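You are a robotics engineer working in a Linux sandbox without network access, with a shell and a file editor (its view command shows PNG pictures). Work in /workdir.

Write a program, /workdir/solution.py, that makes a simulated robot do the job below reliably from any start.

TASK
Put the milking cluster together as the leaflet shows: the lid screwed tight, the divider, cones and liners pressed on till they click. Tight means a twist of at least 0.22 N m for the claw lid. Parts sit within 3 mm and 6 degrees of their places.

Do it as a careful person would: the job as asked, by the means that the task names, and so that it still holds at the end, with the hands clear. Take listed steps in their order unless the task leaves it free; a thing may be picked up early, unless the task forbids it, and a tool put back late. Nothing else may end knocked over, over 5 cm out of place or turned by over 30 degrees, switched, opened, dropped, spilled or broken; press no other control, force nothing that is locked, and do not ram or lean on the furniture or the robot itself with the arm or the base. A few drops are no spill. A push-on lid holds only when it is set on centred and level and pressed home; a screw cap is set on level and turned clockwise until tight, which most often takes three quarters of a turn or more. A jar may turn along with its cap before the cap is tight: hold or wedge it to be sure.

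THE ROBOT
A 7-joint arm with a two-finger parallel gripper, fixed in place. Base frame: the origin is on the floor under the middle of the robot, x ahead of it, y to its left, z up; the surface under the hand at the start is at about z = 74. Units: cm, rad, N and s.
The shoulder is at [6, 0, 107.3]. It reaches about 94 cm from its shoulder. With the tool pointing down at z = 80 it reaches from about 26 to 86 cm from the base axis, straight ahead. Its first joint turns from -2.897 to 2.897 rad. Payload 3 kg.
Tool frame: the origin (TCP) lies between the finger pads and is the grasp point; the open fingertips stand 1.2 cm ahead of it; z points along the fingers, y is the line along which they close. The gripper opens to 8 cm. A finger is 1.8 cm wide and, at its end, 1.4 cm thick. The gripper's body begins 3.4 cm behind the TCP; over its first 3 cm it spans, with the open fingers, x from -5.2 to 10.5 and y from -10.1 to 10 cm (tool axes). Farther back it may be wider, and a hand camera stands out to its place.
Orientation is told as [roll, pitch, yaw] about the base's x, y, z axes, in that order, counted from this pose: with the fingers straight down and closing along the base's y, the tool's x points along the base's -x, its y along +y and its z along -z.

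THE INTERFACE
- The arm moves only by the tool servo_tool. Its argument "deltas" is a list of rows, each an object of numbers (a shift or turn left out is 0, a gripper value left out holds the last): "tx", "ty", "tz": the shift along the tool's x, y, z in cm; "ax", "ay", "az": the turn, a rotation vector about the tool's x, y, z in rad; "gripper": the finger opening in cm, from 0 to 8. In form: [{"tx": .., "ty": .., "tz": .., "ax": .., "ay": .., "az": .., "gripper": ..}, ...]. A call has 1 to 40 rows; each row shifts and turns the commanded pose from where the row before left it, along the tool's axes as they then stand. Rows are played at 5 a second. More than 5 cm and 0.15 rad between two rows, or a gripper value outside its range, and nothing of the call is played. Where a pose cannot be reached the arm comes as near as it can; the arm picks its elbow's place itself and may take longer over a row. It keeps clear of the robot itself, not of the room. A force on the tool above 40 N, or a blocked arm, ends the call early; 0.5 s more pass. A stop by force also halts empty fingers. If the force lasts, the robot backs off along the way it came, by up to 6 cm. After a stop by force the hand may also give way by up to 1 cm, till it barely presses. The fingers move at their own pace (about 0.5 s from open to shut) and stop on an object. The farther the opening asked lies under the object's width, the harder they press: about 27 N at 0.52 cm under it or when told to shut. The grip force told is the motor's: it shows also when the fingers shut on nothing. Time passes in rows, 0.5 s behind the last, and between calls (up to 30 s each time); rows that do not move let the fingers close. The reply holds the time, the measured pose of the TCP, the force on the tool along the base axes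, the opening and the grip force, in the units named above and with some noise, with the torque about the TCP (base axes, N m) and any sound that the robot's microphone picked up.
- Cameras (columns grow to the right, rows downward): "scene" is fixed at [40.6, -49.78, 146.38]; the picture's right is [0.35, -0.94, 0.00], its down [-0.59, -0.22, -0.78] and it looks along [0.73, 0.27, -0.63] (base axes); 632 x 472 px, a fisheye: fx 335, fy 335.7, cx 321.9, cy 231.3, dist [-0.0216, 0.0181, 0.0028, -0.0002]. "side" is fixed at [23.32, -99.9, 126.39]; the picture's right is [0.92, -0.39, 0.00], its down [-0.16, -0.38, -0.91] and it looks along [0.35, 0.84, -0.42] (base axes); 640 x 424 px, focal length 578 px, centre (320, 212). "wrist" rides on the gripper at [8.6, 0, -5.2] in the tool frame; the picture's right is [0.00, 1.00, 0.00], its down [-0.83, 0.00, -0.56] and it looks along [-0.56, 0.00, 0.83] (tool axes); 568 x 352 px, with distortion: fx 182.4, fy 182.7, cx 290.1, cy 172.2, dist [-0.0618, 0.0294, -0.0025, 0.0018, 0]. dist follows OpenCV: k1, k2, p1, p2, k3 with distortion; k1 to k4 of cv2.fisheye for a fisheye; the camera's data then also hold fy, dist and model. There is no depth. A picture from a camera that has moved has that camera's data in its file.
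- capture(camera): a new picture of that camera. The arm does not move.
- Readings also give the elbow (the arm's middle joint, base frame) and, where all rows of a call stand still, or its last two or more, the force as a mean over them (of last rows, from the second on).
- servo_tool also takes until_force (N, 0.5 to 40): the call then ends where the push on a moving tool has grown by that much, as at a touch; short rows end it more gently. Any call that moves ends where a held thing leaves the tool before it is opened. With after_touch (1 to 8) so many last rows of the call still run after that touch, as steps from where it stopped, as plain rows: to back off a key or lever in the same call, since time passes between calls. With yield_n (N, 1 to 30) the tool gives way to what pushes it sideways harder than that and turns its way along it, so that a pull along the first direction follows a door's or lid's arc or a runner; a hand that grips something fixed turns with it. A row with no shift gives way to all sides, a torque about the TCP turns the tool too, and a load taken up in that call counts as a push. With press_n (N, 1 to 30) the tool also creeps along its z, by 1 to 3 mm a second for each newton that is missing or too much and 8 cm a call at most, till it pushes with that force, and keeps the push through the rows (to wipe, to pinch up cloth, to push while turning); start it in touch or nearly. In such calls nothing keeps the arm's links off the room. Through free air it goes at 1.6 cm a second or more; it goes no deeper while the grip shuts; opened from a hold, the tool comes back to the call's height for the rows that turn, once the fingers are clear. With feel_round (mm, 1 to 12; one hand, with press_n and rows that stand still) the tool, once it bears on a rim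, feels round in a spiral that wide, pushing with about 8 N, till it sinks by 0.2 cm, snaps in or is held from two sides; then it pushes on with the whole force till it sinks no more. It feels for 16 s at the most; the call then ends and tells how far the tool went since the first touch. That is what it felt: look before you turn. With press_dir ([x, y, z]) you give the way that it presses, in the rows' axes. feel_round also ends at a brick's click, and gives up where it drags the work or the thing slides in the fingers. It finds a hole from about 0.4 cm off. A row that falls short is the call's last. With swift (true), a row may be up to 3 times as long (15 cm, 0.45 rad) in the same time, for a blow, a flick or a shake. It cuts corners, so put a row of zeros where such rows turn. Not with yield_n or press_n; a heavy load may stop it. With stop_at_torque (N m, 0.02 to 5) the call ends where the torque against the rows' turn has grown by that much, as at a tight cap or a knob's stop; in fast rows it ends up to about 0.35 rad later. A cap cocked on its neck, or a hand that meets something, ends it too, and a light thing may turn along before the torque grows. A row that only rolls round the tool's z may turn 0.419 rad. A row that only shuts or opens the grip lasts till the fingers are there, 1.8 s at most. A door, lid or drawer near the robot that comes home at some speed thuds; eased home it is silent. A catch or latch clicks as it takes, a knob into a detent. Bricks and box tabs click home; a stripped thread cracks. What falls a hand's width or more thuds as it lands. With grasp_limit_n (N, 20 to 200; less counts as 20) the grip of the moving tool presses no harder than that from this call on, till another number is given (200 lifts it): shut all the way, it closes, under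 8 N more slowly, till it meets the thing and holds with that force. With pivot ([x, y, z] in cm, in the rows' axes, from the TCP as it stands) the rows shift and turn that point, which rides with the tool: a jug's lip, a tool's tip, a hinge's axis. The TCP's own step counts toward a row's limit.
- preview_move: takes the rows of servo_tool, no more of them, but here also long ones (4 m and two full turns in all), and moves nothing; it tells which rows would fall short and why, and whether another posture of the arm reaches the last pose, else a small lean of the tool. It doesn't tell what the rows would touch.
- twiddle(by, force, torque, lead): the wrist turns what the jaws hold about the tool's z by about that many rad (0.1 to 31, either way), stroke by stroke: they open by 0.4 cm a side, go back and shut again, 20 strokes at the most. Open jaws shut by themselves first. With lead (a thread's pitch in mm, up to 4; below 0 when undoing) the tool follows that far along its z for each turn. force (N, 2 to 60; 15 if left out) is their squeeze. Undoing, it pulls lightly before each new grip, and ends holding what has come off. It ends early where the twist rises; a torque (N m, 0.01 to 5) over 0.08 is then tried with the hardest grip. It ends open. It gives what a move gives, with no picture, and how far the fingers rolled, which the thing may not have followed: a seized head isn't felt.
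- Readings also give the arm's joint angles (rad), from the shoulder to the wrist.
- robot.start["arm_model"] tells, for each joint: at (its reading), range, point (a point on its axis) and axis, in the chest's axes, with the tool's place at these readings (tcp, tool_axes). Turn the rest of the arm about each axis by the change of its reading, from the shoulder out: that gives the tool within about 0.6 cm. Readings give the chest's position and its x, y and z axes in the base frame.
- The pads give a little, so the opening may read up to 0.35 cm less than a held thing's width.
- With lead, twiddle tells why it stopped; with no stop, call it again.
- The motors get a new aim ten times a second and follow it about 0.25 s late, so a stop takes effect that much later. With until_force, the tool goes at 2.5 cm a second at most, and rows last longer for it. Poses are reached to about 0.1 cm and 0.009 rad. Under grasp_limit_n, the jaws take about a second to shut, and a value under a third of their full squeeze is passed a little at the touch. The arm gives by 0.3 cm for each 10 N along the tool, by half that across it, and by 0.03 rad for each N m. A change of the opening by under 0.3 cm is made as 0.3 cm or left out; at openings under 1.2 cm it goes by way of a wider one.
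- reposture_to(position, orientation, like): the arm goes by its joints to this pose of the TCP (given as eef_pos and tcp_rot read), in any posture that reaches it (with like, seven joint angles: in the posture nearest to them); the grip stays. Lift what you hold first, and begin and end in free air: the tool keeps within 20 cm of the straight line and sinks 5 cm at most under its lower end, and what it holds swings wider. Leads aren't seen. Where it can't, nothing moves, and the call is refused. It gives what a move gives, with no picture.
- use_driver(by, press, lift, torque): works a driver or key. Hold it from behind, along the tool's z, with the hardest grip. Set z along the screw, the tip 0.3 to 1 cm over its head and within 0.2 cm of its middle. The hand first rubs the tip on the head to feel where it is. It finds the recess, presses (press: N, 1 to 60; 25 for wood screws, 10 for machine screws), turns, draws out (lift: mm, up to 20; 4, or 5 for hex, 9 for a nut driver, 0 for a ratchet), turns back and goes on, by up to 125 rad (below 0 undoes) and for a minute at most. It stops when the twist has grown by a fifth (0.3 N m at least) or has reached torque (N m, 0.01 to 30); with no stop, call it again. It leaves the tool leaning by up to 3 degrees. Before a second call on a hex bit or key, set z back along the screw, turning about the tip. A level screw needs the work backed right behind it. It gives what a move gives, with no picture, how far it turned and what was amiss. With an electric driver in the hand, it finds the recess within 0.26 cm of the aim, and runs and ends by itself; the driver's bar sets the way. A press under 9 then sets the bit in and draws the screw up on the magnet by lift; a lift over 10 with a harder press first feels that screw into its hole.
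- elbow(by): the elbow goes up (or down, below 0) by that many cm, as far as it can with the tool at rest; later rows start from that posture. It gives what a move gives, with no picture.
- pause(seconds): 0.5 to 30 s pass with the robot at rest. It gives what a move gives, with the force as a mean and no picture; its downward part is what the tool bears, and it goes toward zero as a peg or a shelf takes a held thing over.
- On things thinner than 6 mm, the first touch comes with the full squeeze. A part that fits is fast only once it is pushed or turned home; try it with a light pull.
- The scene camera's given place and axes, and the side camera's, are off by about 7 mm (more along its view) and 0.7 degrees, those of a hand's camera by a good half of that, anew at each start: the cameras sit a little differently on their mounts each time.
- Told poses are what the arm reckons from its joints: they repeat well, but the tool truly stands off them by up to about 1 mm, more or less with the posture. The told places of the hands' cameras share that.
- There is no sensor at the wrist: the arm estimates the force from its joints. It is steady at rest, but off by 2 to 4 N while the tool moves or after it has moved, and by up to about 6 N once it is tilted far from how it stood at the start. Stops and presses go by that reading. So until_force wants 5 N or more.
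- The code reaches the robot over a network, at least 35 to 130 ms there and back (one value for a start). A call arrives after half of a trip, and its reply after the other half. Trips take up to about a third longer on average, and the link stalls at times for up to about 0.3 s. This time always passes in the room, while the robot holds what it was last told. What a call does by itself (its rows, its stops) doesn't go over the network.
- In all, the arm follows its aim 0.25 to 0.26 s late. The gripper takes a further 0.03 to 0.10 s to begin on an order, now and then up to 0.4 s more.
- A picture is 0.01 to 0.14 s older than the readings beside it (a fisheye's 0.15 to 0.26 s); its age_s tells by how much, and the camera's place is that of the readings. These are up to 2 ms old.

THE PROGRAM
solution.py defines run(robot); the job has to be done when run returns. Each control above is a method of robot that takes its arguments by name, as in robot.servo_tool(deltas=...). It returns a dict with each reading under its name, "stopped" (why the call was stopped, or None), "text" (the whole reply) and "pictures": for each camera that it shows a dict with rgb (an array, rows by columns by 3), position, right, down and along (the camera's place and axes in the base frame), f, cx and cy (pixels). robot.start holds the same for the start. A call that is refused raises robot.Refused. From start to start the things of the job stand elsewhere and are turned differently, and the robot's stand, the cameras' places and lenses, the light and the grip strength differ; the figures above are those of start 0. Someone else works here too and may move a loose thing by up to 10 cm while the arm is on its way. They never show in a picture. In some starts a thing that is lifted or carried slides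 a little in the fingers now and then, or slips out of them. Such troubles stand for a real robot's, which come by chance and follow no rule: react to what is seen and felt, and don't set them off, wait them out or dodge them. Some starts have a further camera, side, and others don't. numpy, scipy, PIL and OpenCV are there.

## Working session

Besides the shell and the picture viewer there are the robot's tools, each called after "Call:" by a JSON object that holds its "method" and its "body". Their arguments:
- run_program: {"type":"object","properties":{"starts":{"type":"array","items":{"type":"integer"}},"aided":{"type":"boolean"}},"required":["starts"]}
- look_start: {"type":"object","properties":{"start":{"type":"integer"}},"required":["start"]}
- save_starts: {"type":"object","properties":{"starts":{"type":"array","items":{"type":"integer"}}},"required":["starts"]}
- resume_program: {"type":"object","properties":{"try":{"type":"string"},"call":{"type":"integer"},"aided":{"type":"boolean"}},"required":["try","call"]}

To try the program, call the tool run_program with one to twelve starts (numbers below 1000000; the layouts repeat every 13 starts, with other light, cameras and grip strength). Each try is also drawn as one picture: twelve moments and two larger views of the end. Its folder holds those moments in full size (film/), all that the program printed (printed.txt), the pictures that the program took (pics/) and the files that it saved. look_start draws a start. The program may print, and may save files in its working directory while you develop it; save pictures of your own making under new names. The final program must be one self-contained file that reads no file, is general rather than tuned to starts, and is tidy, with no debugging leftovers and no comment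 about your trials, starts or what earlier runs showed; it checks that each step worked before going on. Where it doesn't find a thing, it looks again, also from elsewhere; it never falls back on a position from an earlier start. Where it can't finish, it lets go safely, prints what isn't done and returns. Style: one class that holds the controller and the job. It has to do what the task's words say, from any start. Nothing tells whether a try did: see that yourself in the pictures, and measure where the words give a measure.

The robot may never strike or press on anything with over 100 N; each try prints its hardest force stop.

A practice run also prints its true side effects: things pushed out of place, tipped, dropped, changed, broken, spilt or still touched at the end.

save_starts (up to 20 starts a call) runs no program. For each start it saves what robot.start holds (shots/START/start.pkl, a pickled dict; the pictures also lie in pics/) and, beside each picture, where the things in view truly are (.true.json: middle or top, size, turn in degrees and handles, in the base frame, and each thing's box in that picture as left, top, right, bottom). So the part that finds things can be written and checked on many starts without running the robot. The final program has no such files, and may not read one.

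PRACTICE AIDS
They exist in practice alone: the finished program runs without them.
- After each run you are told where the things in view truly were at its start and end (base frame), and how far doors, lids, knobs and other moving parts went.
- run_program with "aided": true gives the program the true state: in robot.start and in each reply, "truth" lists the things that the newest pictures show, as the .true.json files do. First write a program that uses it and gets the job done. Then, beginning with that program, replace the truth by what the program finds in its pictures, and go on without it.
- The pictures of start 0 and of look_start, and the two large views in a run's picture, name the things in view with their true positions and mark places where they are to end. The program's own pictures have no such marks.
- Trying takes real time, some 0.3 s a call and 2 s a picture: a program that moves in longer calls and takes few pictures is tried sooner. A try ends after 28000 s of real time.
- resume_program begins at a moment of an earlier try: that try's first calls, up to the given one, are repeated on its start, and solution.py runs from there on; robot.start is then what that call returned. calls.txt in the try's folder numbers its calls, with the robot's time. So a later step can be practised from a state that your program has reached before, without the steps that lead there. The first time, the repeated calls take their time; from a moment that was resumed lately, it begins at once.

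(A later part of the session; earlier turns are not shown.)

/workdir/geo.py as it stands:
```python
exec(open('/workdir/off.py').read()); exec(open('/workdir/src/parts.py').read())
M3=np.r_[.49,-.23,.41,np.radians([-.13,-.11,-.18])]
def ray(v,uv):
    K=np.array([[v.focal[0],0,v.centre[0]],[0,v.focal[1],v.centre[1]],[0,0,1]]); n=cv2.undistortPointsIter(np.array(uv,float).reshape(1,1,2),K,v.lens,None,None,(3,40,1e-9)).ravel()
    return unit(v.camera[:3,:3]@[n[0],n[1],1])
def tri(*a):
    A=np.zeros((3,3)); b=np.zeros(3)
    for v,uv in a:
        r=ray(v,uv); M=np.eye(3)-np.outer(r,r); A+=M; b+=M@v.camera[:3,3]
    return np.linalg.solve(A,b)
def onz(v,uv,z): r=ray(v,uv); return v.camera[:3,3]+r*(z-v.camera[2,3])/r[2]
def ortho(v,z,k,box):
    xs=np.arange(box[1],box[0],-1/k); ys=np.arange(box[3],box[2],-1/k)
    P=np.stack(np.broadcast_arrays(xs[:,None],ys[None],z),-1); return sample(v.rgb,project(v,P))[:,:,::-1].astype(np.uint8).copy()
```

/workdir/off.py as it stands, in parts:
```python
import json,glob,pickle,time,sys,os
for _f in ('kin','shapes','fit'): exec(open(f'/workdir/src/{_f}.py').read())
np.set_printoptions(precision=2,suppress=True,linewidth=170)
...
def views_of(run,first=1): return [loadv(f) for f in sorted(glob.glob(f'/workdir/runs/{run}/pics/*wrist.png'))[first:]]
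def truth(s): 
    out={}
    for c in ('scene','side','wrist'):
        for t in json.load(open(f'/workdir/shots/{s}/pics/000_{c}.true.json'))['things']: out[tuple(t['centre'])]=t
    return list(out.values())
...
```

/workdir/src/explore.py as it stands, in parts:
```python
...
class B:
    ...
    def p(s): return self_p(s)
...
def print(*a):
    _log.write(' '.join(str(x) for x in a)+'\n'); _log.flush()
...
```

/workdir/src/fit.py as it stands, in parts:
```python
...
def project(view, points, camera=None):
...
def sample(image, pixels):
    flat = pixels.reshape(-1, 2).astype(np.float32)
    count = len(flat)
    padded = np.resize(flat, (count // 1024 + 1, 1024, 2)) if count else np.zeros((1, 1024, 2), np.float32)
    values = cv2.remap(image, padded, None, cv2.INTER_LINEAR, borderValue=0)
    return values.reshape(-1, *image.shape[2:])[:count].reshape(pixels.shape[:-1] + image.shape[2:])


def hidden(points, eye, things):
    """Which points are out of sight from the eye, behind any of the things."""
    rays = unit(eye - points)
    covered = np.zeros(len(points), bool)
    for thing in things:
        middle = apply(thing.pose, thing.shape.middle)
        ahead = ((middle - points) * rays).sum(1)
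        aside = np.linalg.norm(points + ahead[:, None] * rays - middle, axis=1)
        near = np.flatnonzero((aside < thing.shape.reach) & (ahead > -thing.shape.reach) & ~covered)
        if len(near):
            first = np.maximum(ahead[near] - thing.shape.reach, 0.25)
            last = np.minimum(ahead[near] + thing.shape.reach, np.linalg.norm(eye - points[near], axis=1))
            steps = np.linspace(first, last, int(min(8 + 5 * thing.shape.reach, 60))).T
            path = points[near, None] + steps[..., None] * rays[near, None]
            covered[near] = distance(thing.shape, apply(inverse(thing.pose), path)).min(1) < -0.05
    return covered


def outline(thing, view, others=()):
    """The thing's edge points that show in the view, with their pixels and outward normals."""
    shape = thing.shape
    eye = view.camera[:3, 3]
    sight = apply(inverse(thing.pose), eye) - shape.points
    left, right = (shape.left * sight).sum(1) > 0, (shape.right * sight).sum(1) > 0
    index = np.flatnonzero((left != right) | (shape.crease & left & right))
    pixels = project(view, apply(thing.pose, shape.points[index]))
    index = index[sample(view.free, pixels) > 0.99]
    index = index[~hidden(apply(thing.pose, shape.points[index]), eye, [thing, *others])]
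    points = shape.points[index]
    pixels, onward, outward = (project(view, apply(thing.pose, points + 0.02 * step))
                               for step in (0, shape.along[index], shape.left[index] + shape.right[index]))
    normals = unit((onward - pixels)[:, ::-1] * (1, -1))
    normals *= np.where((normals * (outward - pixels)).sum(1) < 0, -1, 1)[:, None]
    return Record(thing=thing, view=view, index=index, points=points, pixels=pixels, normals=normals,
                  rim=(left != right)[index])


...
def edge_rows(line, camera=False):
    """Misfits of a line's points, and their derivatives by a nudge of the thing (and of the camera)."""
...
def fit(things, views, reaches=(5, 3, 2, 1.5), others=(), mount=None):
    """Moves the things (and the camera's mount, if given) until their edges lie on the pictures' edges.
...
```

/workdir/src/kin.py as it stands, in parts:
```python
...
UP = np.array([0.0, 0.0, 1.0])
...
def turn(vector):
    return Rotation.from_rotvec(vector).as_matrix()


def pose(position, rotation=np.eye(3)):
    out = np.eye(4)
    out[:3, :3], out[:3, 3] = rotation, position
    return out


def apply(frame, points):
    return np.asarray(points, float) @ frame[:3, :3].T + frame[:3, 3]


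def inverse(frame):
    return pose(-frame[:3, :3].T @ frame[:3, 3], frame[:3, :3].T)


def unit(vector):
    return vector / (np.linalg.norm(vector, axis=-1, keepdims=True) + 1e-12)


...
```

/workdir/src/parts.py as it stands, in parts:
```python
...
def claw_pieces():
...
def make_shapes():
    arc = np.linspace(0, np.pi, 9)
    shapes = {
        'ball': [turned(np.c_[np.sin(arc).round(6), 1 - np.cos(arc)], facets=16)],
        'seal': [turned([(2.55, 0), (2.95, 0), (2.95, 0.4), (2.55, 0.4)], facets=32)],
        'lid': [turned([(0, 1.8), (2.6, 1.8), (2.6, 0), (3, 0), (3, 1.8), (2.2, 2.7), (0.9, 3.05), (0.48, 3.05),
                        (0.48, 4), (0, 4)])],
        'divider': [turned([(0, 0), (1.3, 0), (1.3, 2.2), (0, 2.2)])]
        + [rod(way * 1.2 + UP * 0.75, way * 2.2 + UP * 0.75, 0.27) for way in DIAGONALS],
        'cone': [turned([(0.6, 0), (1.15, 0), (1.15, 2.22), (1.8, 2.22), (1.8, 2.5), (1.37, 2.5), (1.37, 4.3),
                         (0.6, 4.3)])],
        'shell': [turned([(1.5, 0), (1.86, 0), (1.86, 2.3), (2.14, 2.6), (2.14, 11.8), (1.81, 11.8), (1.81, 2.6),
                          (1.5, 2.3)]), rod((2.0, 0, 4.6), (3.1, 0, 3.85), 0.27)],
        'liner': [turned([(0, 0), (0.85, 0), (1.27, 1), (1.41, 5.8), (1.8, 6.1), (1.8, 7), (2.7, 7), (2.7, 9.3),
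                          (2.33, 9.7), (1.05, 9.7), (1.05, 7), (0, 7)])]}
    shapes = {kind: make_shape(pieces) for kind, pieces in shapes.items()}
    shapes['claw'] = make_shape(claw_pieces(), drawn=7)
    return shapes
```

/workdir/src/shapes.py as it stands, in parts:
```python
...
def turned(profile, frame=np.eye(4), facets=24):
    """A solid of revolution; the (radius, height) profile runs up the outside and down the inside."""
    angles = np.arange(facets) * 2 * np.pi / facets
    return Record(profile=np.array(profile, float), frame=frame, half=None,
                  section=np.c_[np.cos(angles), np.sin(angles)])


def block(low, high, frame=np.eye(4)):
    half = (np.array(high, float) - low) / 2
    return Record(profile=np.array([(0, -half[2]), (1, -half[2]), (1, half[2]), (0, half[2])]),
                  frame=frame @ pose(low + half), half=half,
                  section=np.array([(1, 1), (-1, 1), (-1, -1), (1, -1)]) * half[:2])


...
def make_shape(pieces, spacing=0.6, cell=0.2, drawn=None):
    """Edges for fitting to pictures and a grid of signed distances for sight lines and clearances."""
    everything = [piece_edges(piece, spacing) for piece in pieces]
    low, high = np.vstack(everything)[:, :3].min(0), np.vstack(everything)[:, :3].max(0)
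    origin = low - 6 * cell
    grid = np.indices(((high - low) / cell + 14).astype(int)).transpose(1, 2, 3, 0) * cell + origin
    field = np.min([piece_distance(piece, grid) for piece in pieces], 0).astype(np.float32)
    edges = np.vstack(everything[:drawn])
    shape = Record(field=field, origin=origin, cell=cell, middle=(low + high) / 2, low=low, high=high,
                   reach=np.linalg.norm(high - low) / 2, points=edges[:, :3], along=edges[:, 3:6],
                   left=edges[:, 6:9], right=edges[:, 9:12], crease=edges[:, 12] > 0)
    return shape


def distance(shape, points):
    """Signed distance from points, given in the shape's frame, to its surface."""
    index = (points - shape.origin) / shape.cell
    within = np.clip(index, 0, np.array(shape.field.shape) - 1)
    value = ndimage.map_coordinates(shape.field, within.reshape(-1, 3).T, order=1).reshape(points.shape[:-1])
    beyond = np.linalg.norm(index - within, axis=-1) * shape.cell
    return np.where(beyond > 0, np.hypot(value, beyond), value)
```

View /workdir/v/a.png

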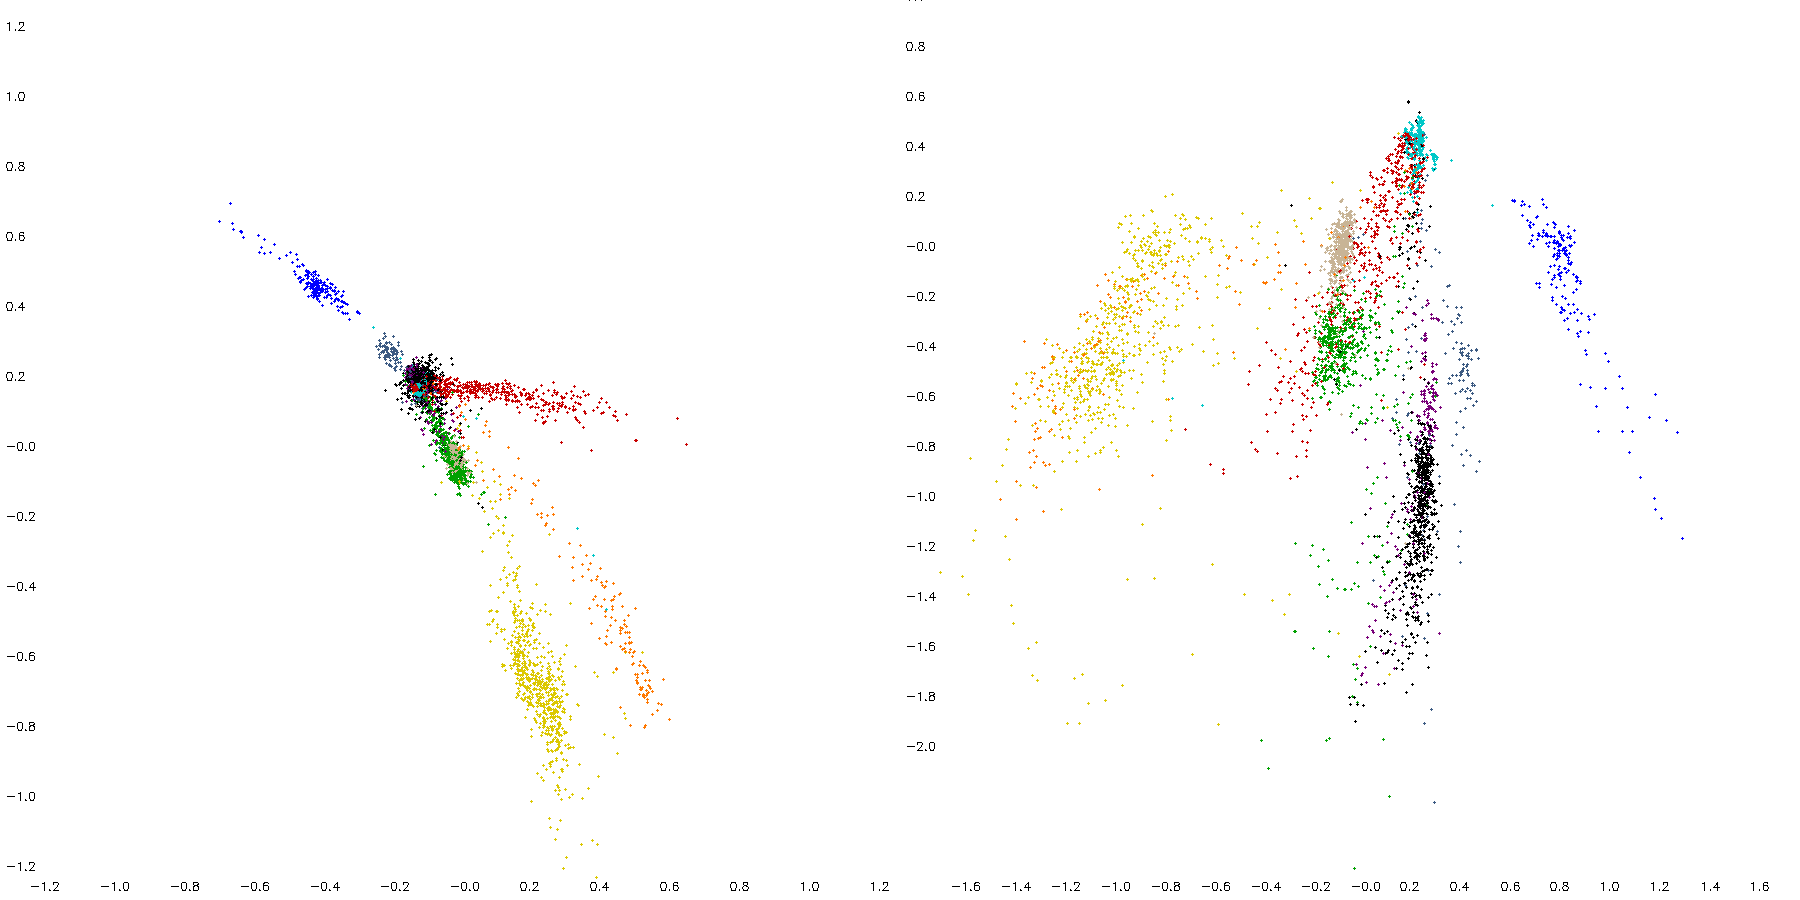

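```bash
cd /workdir; python3 - <<'E'
s=open('src/shapes.py').read()
s=s.replace("""    return np.where(beyond > 0, np.hypot(value, beyond), value)""","""    return np.where(beyond > 0, np.sqrt(value ** 2 + beyond * (beyond + 10 * shape.cell)), value)""")
s=s.replace("""    shape = Record(field=field, origin=origin, cell=cell, middle=(low + high) / 2, low=low, high=high,
                   reach=np.linalg.norm(high - low) / 2, points=edges[:, :3], along=edges[:, 3:6],
                   left=edges[:, 6:9], right=edges[:, 9:12], crease=edges[:, 12] > 0)
    return shape
""","""    return Record(field=field, origin=origin, cell=cell, middle=(low + high) / 2, low=low, high=high,
                  reach=np.linalg.norm(high - low) / 2, points=edges[:, :3], along=edges[:, 3:6],
                  left=edges[:, 6:9], right=edges[:, 9:12], crease=edges[:, 12] > 0,
                  piece=np.concatenate([np.full(len(rows), k) for k, rows in enumerate(everything[:drawn])]))
""")
open('src/shapes.py','w').write(s)
s=open('src/fit.py').read()
a=s.index('def hidden'); b=s.index('def outline')
s=s[:a]+'''def hidden(points, eye, things):
    """Which points are out of sight from the eye, behind any of the things."""
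    covered = np.zeros(len(points), bool)
    lengths = np.linalg.norm(eye - points, axis=1)
    for thing in things:
        back = inverse(thing.pose)
        starts = apply(back, points)
        rays = (apply(back, eye) - starts) / lengths[:, None] + 1e-9
        walls = (np.array([thing.shape.low, thing.shape.high])[:, None] - starts) / rays
        first, last = np.maximum(walls.min(0).max(1), 0.25), np.minimum(walls.max(0).min(1), lengths)
        near = np.flatnonzero((last > first) & ~covered)
        if len(near):
            steps = np.linspace(first[near], last[near], int((last - first)[near].max() / thing.shape.cell / 1.3) + 3)
            covered[near] = distance(thing.shape, starts[near] + steps[..., None] * rays[near]).min(0) < -0.05
    return covered


'''+s[b:]
open('src/fit.py','w').write(s)
s=open('src/parts.py').read()
s=s.replace("""    shapes['claw'] = make_shape(claw_pieces(), drawn=7)
""","""    shapes['claw'] = make_shape(claw_pieces(), drawn=7)
    shapes['board'] = make_shape(
        [block((-4.9, -13.9, 0), (4.9, 13.9, 0.8)), turned([(0.6, 0.8), (1, 0.8), (1, 1.1), (0.6, 1.1)], pose((0, 1.43, 0)))]
        + [block((-3.45, y - 0.3, 0.8), (3.45, y + 0.3, 1.6)) for y in (7.16, 10.76)], spacing=1)
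    shapes['rack'] = make_shape(
        [block((-3.45, -16.5, 7.55), (3.45, 16.5, 7.95)), block((-4.4, -16.5, 0), (4.4, 16.5, 0.35))]
        + [block((-3.45, y, 0.35), (3.45, y + 0.35, 7.55)) for y in (-16.5, 16.15)]
        + [turned([(0, 7.6), (1.85, 7.6), (1.85, 7.96), (0, 7.96)], pose((0, 8.46 * k, 0)), 12)
           for k in (-1.5, -0.5, 0.5, 1.5)], spacing=1)
    sheet = pose((-9.6, 0, 0.3), turn((0, 0.51, 0)))
    shapes['leaflet'] = make_shape(
        [block((0, -21, 0), (0.25, 21, 30), sheet), block((-9.5, -21, 0), (9.6, 21, 0.25)),
         block((0, -20.6, 0.6), (1.2, 20.6, 29.6), sheet)], spacing=1.5, cell=0.4, drawn=2)
""")
s+='''

# For each kind: how many there are, its colour, into how many headings a full turn is cut, and the ways it
# may rest as (tilt in degrees, height of the cross-section by which it is recognised).
KINDS = {'claw': (1, 'slate', 72, [(0, 0.3)]),
         'rack': (1, None, 72, [(0, 7.8)]),
         'leaflet': (1, 'pale', 72, [(0, 0.15)]),
         'board': (1, 'pale', 72, [(0, 0.6)]),
         'shell': (4, 'dark', 1, [(0, 11.6), (90, 2.1), (180, 11.6)]),
         'liner': (4, 'dark', 1, [(78, 1.9), (0, 8.8), (180, 1.5)]),
         'lid': (1, 'blue', 1, [(0, 1.5), (150, 2.5)]),
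         'cone': (4, 'amber', 1, [(0, 2.8), (90, 1.6), (180, 1.5)]),
         'seal': (1, 'red', 1, [(0, 0.2)]),
         'ball': (1, 'orange', 1, [(0, 1.0)]),
         'divider': (1, 'dark', 1, [(0, 1.6), (180, 0.8), (90, 1.4)])}
FIXTURES = ('claw', 'rack', 'leaflet', 'board')
'''
open('src/parts.py','w').write(s)
E
cat > src/search.py <<'E'


# ---------------------------------------------------------------- finding things

FLAT = np.array([1, 1, 1e-4, 1e-5, 1e-5, 0.3])
LOOSE = np.array([1, 1, 1, 0.3, 0.3, 0.3])


def colour_share(rgb, colour, table):
    """How well each pixel has the named colour, judged against the table top's."""
    tones = np.log((rgb + 12) / (table + 12))
    light, red, blue = tones[..., 1], tones[..., 0] - tones[..., 1], tones[..., 2] - tones[..., 1]
    cool = blue - red
    margins = {'amber': (-0.3 - blue, -0.05 - red - 0.6 * blue),
               'orange': (-0.2 - blue, red + 0.6 * blue + 0.05),
               'red': (red + 0.45 * blue - 0.1, blue + 0.15),
               'blue': (cool - 0.66,),
               'slate': (cool - 0.41, 0.68 - cool),
               'pale': (cool - 0.13, 0.45 - cool, (light + 0.4) / 3),
               'dark': (-0.15 - light / 3, 0.43 - cool, np.maximum(cool - 0.1, -0.4 - light / 3))}
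    return np.clip(0.5 + np.min(margins[colour], 0) / 0.08, 0, 1).astype(np.float32)


def edge_directions(image, faint):
    """Edges as doubled-angle vectors, of length near 1 where they are clear."""
    along, across = (np.atleast_3d(cv2.Sobel(image, cv2.CV_32F, *order)) / 8 for order in ((1, 0), (0, 1)))
    vectors = np.dstack([(along ** 2 - across ** 2).sum(2), 2 * (along * across).sum(2)])
    return vectors / ((along ** 2 + across ** 2).sum(2, keepdims=True) + faint ** 2)


def plane_evidence(views, grid, colour, table):
    """The colour and the edges that the views agree on in a level grid of points."""
    total, count = np.zeros(grid.shape[:2] + (3,), np.float32), np.full(grid.shape[:2], 0.1, np.float32)
    for view in views:
        pixels = project(view, grid)
        sight = view.camera[:3, 3] - grid
        weight = cv2.erode(sample(view.free, pixels), None) * np.maximum(unit(sight)[..., 2], 0) ** 3
        total[..., 1:] += weight[..., None] * edge_directions(sample(cv2.blur(view.tone, (2, 2)), pixels), 0.35)
        if colour:
            total[..., 0] += weight * sample(colour_share(view.rgb, colour, table), pixels)
        count += weight
    return total / count[..., None]


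def resting(shape, tilt, heading):
    """The shape's pose when it rests so, with its middle over the origin."""
    rotation = turn(UP * heading) @ turn((0, np.radians(tilt), 0))
    middle = UP * shape.middle[2] @ rotation.T
    return pose((-middle[0], -middle[1], -(shape.points @ rotation[2]).min()), rotation)


def section_kernel(shape, rest, height, cell, solid):
    """What plane_evidence should look like round a thing that rests so."""
    steps = np.arange(-int(shape.reach / cell) - 4, int(shape.reach / cell) + 5) * cell
    plane = np.stack(np.broadcast_arrays(steps[:, None], steps[None], height), -1)
    inside = distance(shape, apply(inverse(rest), plane)) < 0.08
    filled = ndimage.binary_fill_holes(inside) if solid else inside
    around = ndimage.binary_dilation(filled, iterations=3) & ~ndimage.binary_dilation(filled)
    edges = edge_directions(cv2.GaussianBlur(inside.astype(np.float32), None, 0.8), 0.2)
    return np.dstack([filled / filled.sum() - 0.6 * around / around.sum(),
                      edges / np.linalg.norm(edges, axis=2).sum()]).astype(np.float32)


def proposals(kind, shape, rests, views, area, floors, table, cell=0.4):
    """Likely poses of such a thing within the area (x0, x1, y0, y1), the best first."""
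    xs, ys = np.arange(area[0], area[1], cell), np.arange(area[2], area[3], cell)
    found = []
    for tilt, height in rests:
        count = KINDS[kind][2] if tilt % 180 == 0 else 24
        colour = None if (kind, tilt) == ('shell', 90) else KINDS[kind][1]
        poses = [resting(shape, tilt, 2 * np.pi * k / count) for k in range(count)]
        kernels = [section_kernel(shape, rest, height, cell, kind != 'seal') for rest in poses]
        for floor in floors:
            grid = np.stack(np.broadcast_arrays(xs[:, None], ys[None], floor + height), -1)
            layers = cv2.split(plane_evidence(views, grid, colour, table))
            scores = np.array([sum(cv2.filter2D(layer, -1, kernel[..., k], borderType=cv2.BORDER_CONSTANT)
                                   for k, layer in enumerate(layers)) for kernel in kernels])
            best = scores.max(0)
            for i, j in np.argwhere((best == ndimage.maximum_filter(best, 7)) & (best > 0.15)):
                found.append((best[i, j], pose((xs[i], ys[j], floor)) @ poses[scores[:, i, j].argmax()]))
    return sorted(found, key=lambda entry: -entry[0])


def overlap(thing, other):
    """How deep two things reach into each other."""
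    return max(-distance(a.shape, apply(inverse(a.pose) @ b.pose, np.vstack([b.shape.points[::3], b.shape.middle]))).min()
               for a, b in ((thing, other), (other, thing)))


def belief(lines, table):
    """How well fitted outlines lie on edges and enclose the right colour: 0 to 1, and from how many points."""
    agree = np.concatenate([(np.minimum(2 * line.clear, 1) * (np.abs(edge_rows(line)[0]) < 0.9))[line.rim]
                            for line in lines])
    kind = lines[0].thing.kind
    if not len(agree) or kind in (*FIXTURES, 'shell'):
        return agree.sum() / max(len(agree), 1), len(agree)
    depth = 0.6 if kind == 'seal' else 2
    inside = np.concatenate([sample(line.view.rgb, line.pixels - depth * line.normals)[line.rim] for line in lines])
    return np.sqrt(agree.mean() * colour_share(inside, KINDS[kind][1], table).mean()), len(agree)
E
sed -i "s/for _f in ('kin','shapes','fit')/for _f in ('kin','shapes','fit','parts','search')/" off.py
cat > d1.py <<'E'
exec(open('geo.py').read())
t0=time.time(); SH=make_shapes(); print('shapes',time.time()-t0)
def table_colour(V):
    G=np.stack(np.meshgrid(np.arange(35,95,2.),np.arange(-55,55,2.),[74.]),-1).reshape(-1,3)
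    return np.median(np.vstack([sample(v.rgb,project(v,G))[sample(v.free,project(v,G))>.99] for v in V]),0)
def near_views(V,p,n=6):
    ok=[v for v in V if sample(v.free,project(v,p[None]))[0]>.5]
    return sorted(ok,key=lambda v:np.linalg.norm(v.camera[:3,3]-p))[:n]
W={}
for s in map(int,sys.argv[1:]):
    V=views_of(f'004_start{s}'); tab=table_colour(V); things=[]; m=np.zeros(6); TR=truth(s); print('== start',s); t0=time.time()
    for kind,(n,col,_,rests) in KINDS.items():
        fl=[74] if kind in FIXTURES or kind in('shell',) else [74,74.8,75.6] if kind=='seal' else [74,74.8]
        if kind!='liner': rests=rests[:1]
        P=proposals(kind,SH[kind],rests,V,(30,108,-76,76),fl,tab); tried=[]
        for sc,T in P:
            t=Record(kind=kind,shape=SH[kind],pose=T,slack=FLAT if kind in FIXTURES else LOOSE,sc=sc)
            if any(overlap(t,o)>.9 for o in things) or any(o.b>.7 and overlap(t,o)>.9 for o in tried): continue
            vs=near_views(V,apply(T,t.shape.middle),10 if kind in FIXTURES else 6)
            if not vs: continue
            L=fit([t],vs,(6,4,3,2,1.5),things); t.b,t.n=belief([l for _,l in L],tab); tried.append(t)
            if len(tried)>=2*n+3: break
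        tried.sort(key=lambda t:-t.b); got=[]; rej=[]
        for t in tried:
            if any(overlap(t,o)>.7 for o in things): continue
            if len(got)<n: got.append(t); things.append(t)
            else: rej.append(t)
        out=[]
        for t in got:
            c=apply(t.pose,UP*t.shape.middle[2]); e=[np.linalg.norm(c-q['centre']) for q in TR if kind in q['name'].split()[-1]]
            out.append('%.2f/%.2f e%.1f t%.0f'%(t.sc,t.b,min(e) if e else -1,np.degrees(np.arccos(t.pose[2,2].clip(-1,1))))+(' (%.1f %.1f %.0f)'%(*c[:2],np.degrees(np.arctan2(t.pose[1,0],t.pose[0,0]))) if kind in FIXTURES else ''))
        print('  %-8s'%kind,' | '.join(out),'   rej',['%.2f/%.2f'%(t.sc,t.b) for t in rej[:2]])
        if kind=='claw': fit(things,V,(6,4,3,2,1.5),mount=m)
    fit(things,V,(3,2,1.5),mount=m); print('  mount',m[:3],np.degrees(m[3:]),'t',time.time()-t0)
    pickle.dump(([(t.kind,t.pose) for t in things],m,tab),open(f'v/world{s}.pkl','wb'))
E
python3 d1.py 3 0
```

```text
shapes 1.8684887886047363
== start 3
  claw     1.04/0.50 e-1.0 t0 (67.3 1.9 0)    rej ['0.46/0.27', '0.34/0.18']
  rack     0.62/0.72 e-1.0 t0 (78.2 -27.5 0)    rej ['0.39/0.46', '0.44/0.45']
  leaflet  0.65/0.69 e-1.0 t0 (95.8 2.0 -0)    rej ['0.65/0.51', '0.62/0.50']
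  board    0.77/0.72 e-1.0 t0 (91.2 9.0 -0)    rej ['1.36/0.71', '1.04/0.42']
  shell    0.86/0.69 e0.5 t0 | 1.05/0.67 e0.5 t0 | 1.05/0.64 e0.6 t1 | 1.05/0.63 e0.5 t0    rej ['0.45/0.26', '0.43/0.22']
  liner    1.18/0.96 e0.2 t77 | 1.28/0.94 e0.2 t77 | 1.23/0.93 e0.2 t81 | 0.96/0.91 e0.2 t76    rej ['0.71/0.48', '0.73/0.46']
  lid      1.28/0.92 e0.2 t2    rej ['1.21/0.91', '0.56/0.00']
  cone     1.10/0.82 e0.1 t0 | 1.12/0.82 e0.1 t0 | 0.91/0.82 e0.1 t0 | 1.07/0.81 e0.1 t0    rej ['0.94/0.81', '1.02/0.76']
  seal     1.44/0.96 e0.1 t2    rej ['1.08/0.86', '0.76/0.63']
  ball     1.40/0.94 e0.1 t8    rej ['0.55/0.00', '0.55/0.00']
  divider  1.17/0.56 e0.1 t2    rej ['0.82/0.50', '0.84/0.42']
  mount [ 0.51 -0.21  0.43] [-0.04 -0.15 -0.17] t 22.33366107940674
== start 0
  claw     0.93/0.49 e-1.0 t0 (67.0 -8.0 -0)    rej ['0.39/0.21', '0.35/0.15']
  rack     0.66/0.77 e-1.0 t0 (78.1 -37.6 -0)    rej ['0.49/0.45', '0.51/0.27']
  leaflet  0.63/0.82 e-1.0 t0 (95.6 -8.1 0)    rej ['0.68/0.55', '0.63/0.54']
  board    0.65/0.86 e-1.0 t0 (91.1 -1.1 0)    rej ['1.66/0.73', '0.76/0.32']
  shell    0.92/0.80 e0.6 t2 | 0.88/0.76 e0.7 t0 | 1.05/0.72 e0.5 t0 | 1.02/0.71 e0.5 t0    rej ['0.81/0.32', '0.53/0.22']
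  liner    1.31/0.96 e0.1 t77 | 1.36/0.91 e0.1 t77 | 0.69/0.90 e0.0 t79 | 1.20/0.87 e0.1 t0    rej ['0.75/0.62', '0.76/0.53']
  lid      1.48/0.85 e0.1 t1    rej ['1.41/0.85', '0.56/0.48']
  cone     1.13/0.92 e0.1 t1 | 1.12/0.92 e0.1 t1 | 1.10/0.89 e0.1 t0 | 1.19/0.89 e0.1 t0    rej ['0.76/0.77', '0.78/0.76']
  seal     1.49/0.98 e0.1 t1    rej ['1.14/0.91', '0.75/0.80']
  ball     1.32/1.00 e0.1 t6    rej ['0.64/0.43', '0.53/0.00']
  divider  0.93/0.58 e0.2 t1    rej ['0.92/0.33']
  mount [-0.03  0.24 -0.53] [0.14 0.04 0.01] t 22.268675327301025
```

```bash
cd /workdir && ls && wc -l src/*.py *.py
```

```text
P.pkl
base.py
c1.py
d1.py
e.py
geo.py
last.py
lib.py
m1.py
m2.py
m3.py
m4.py
mosaic.py
off.py
pics
runs
sets.pkl
shots
solution.py
src
start0
tt.py
v
   79 src/explore.py
  168 src/fit.py
   90 src/kin.py
   68 src/parts.py
   99 src/search.py
   88 src/shapes.py
   47 base.py
   32 c1.py
   35 d1.py
    6 e.py
   14 geo.py
    8 last.py
   35 lib.py
   76 m1.py
   33 m2.py
   48 m3.py
   19 m4.py
   15 mosaic.py
   33 off.py
  175 solution.py
    4 tt.py
 1172 total
```

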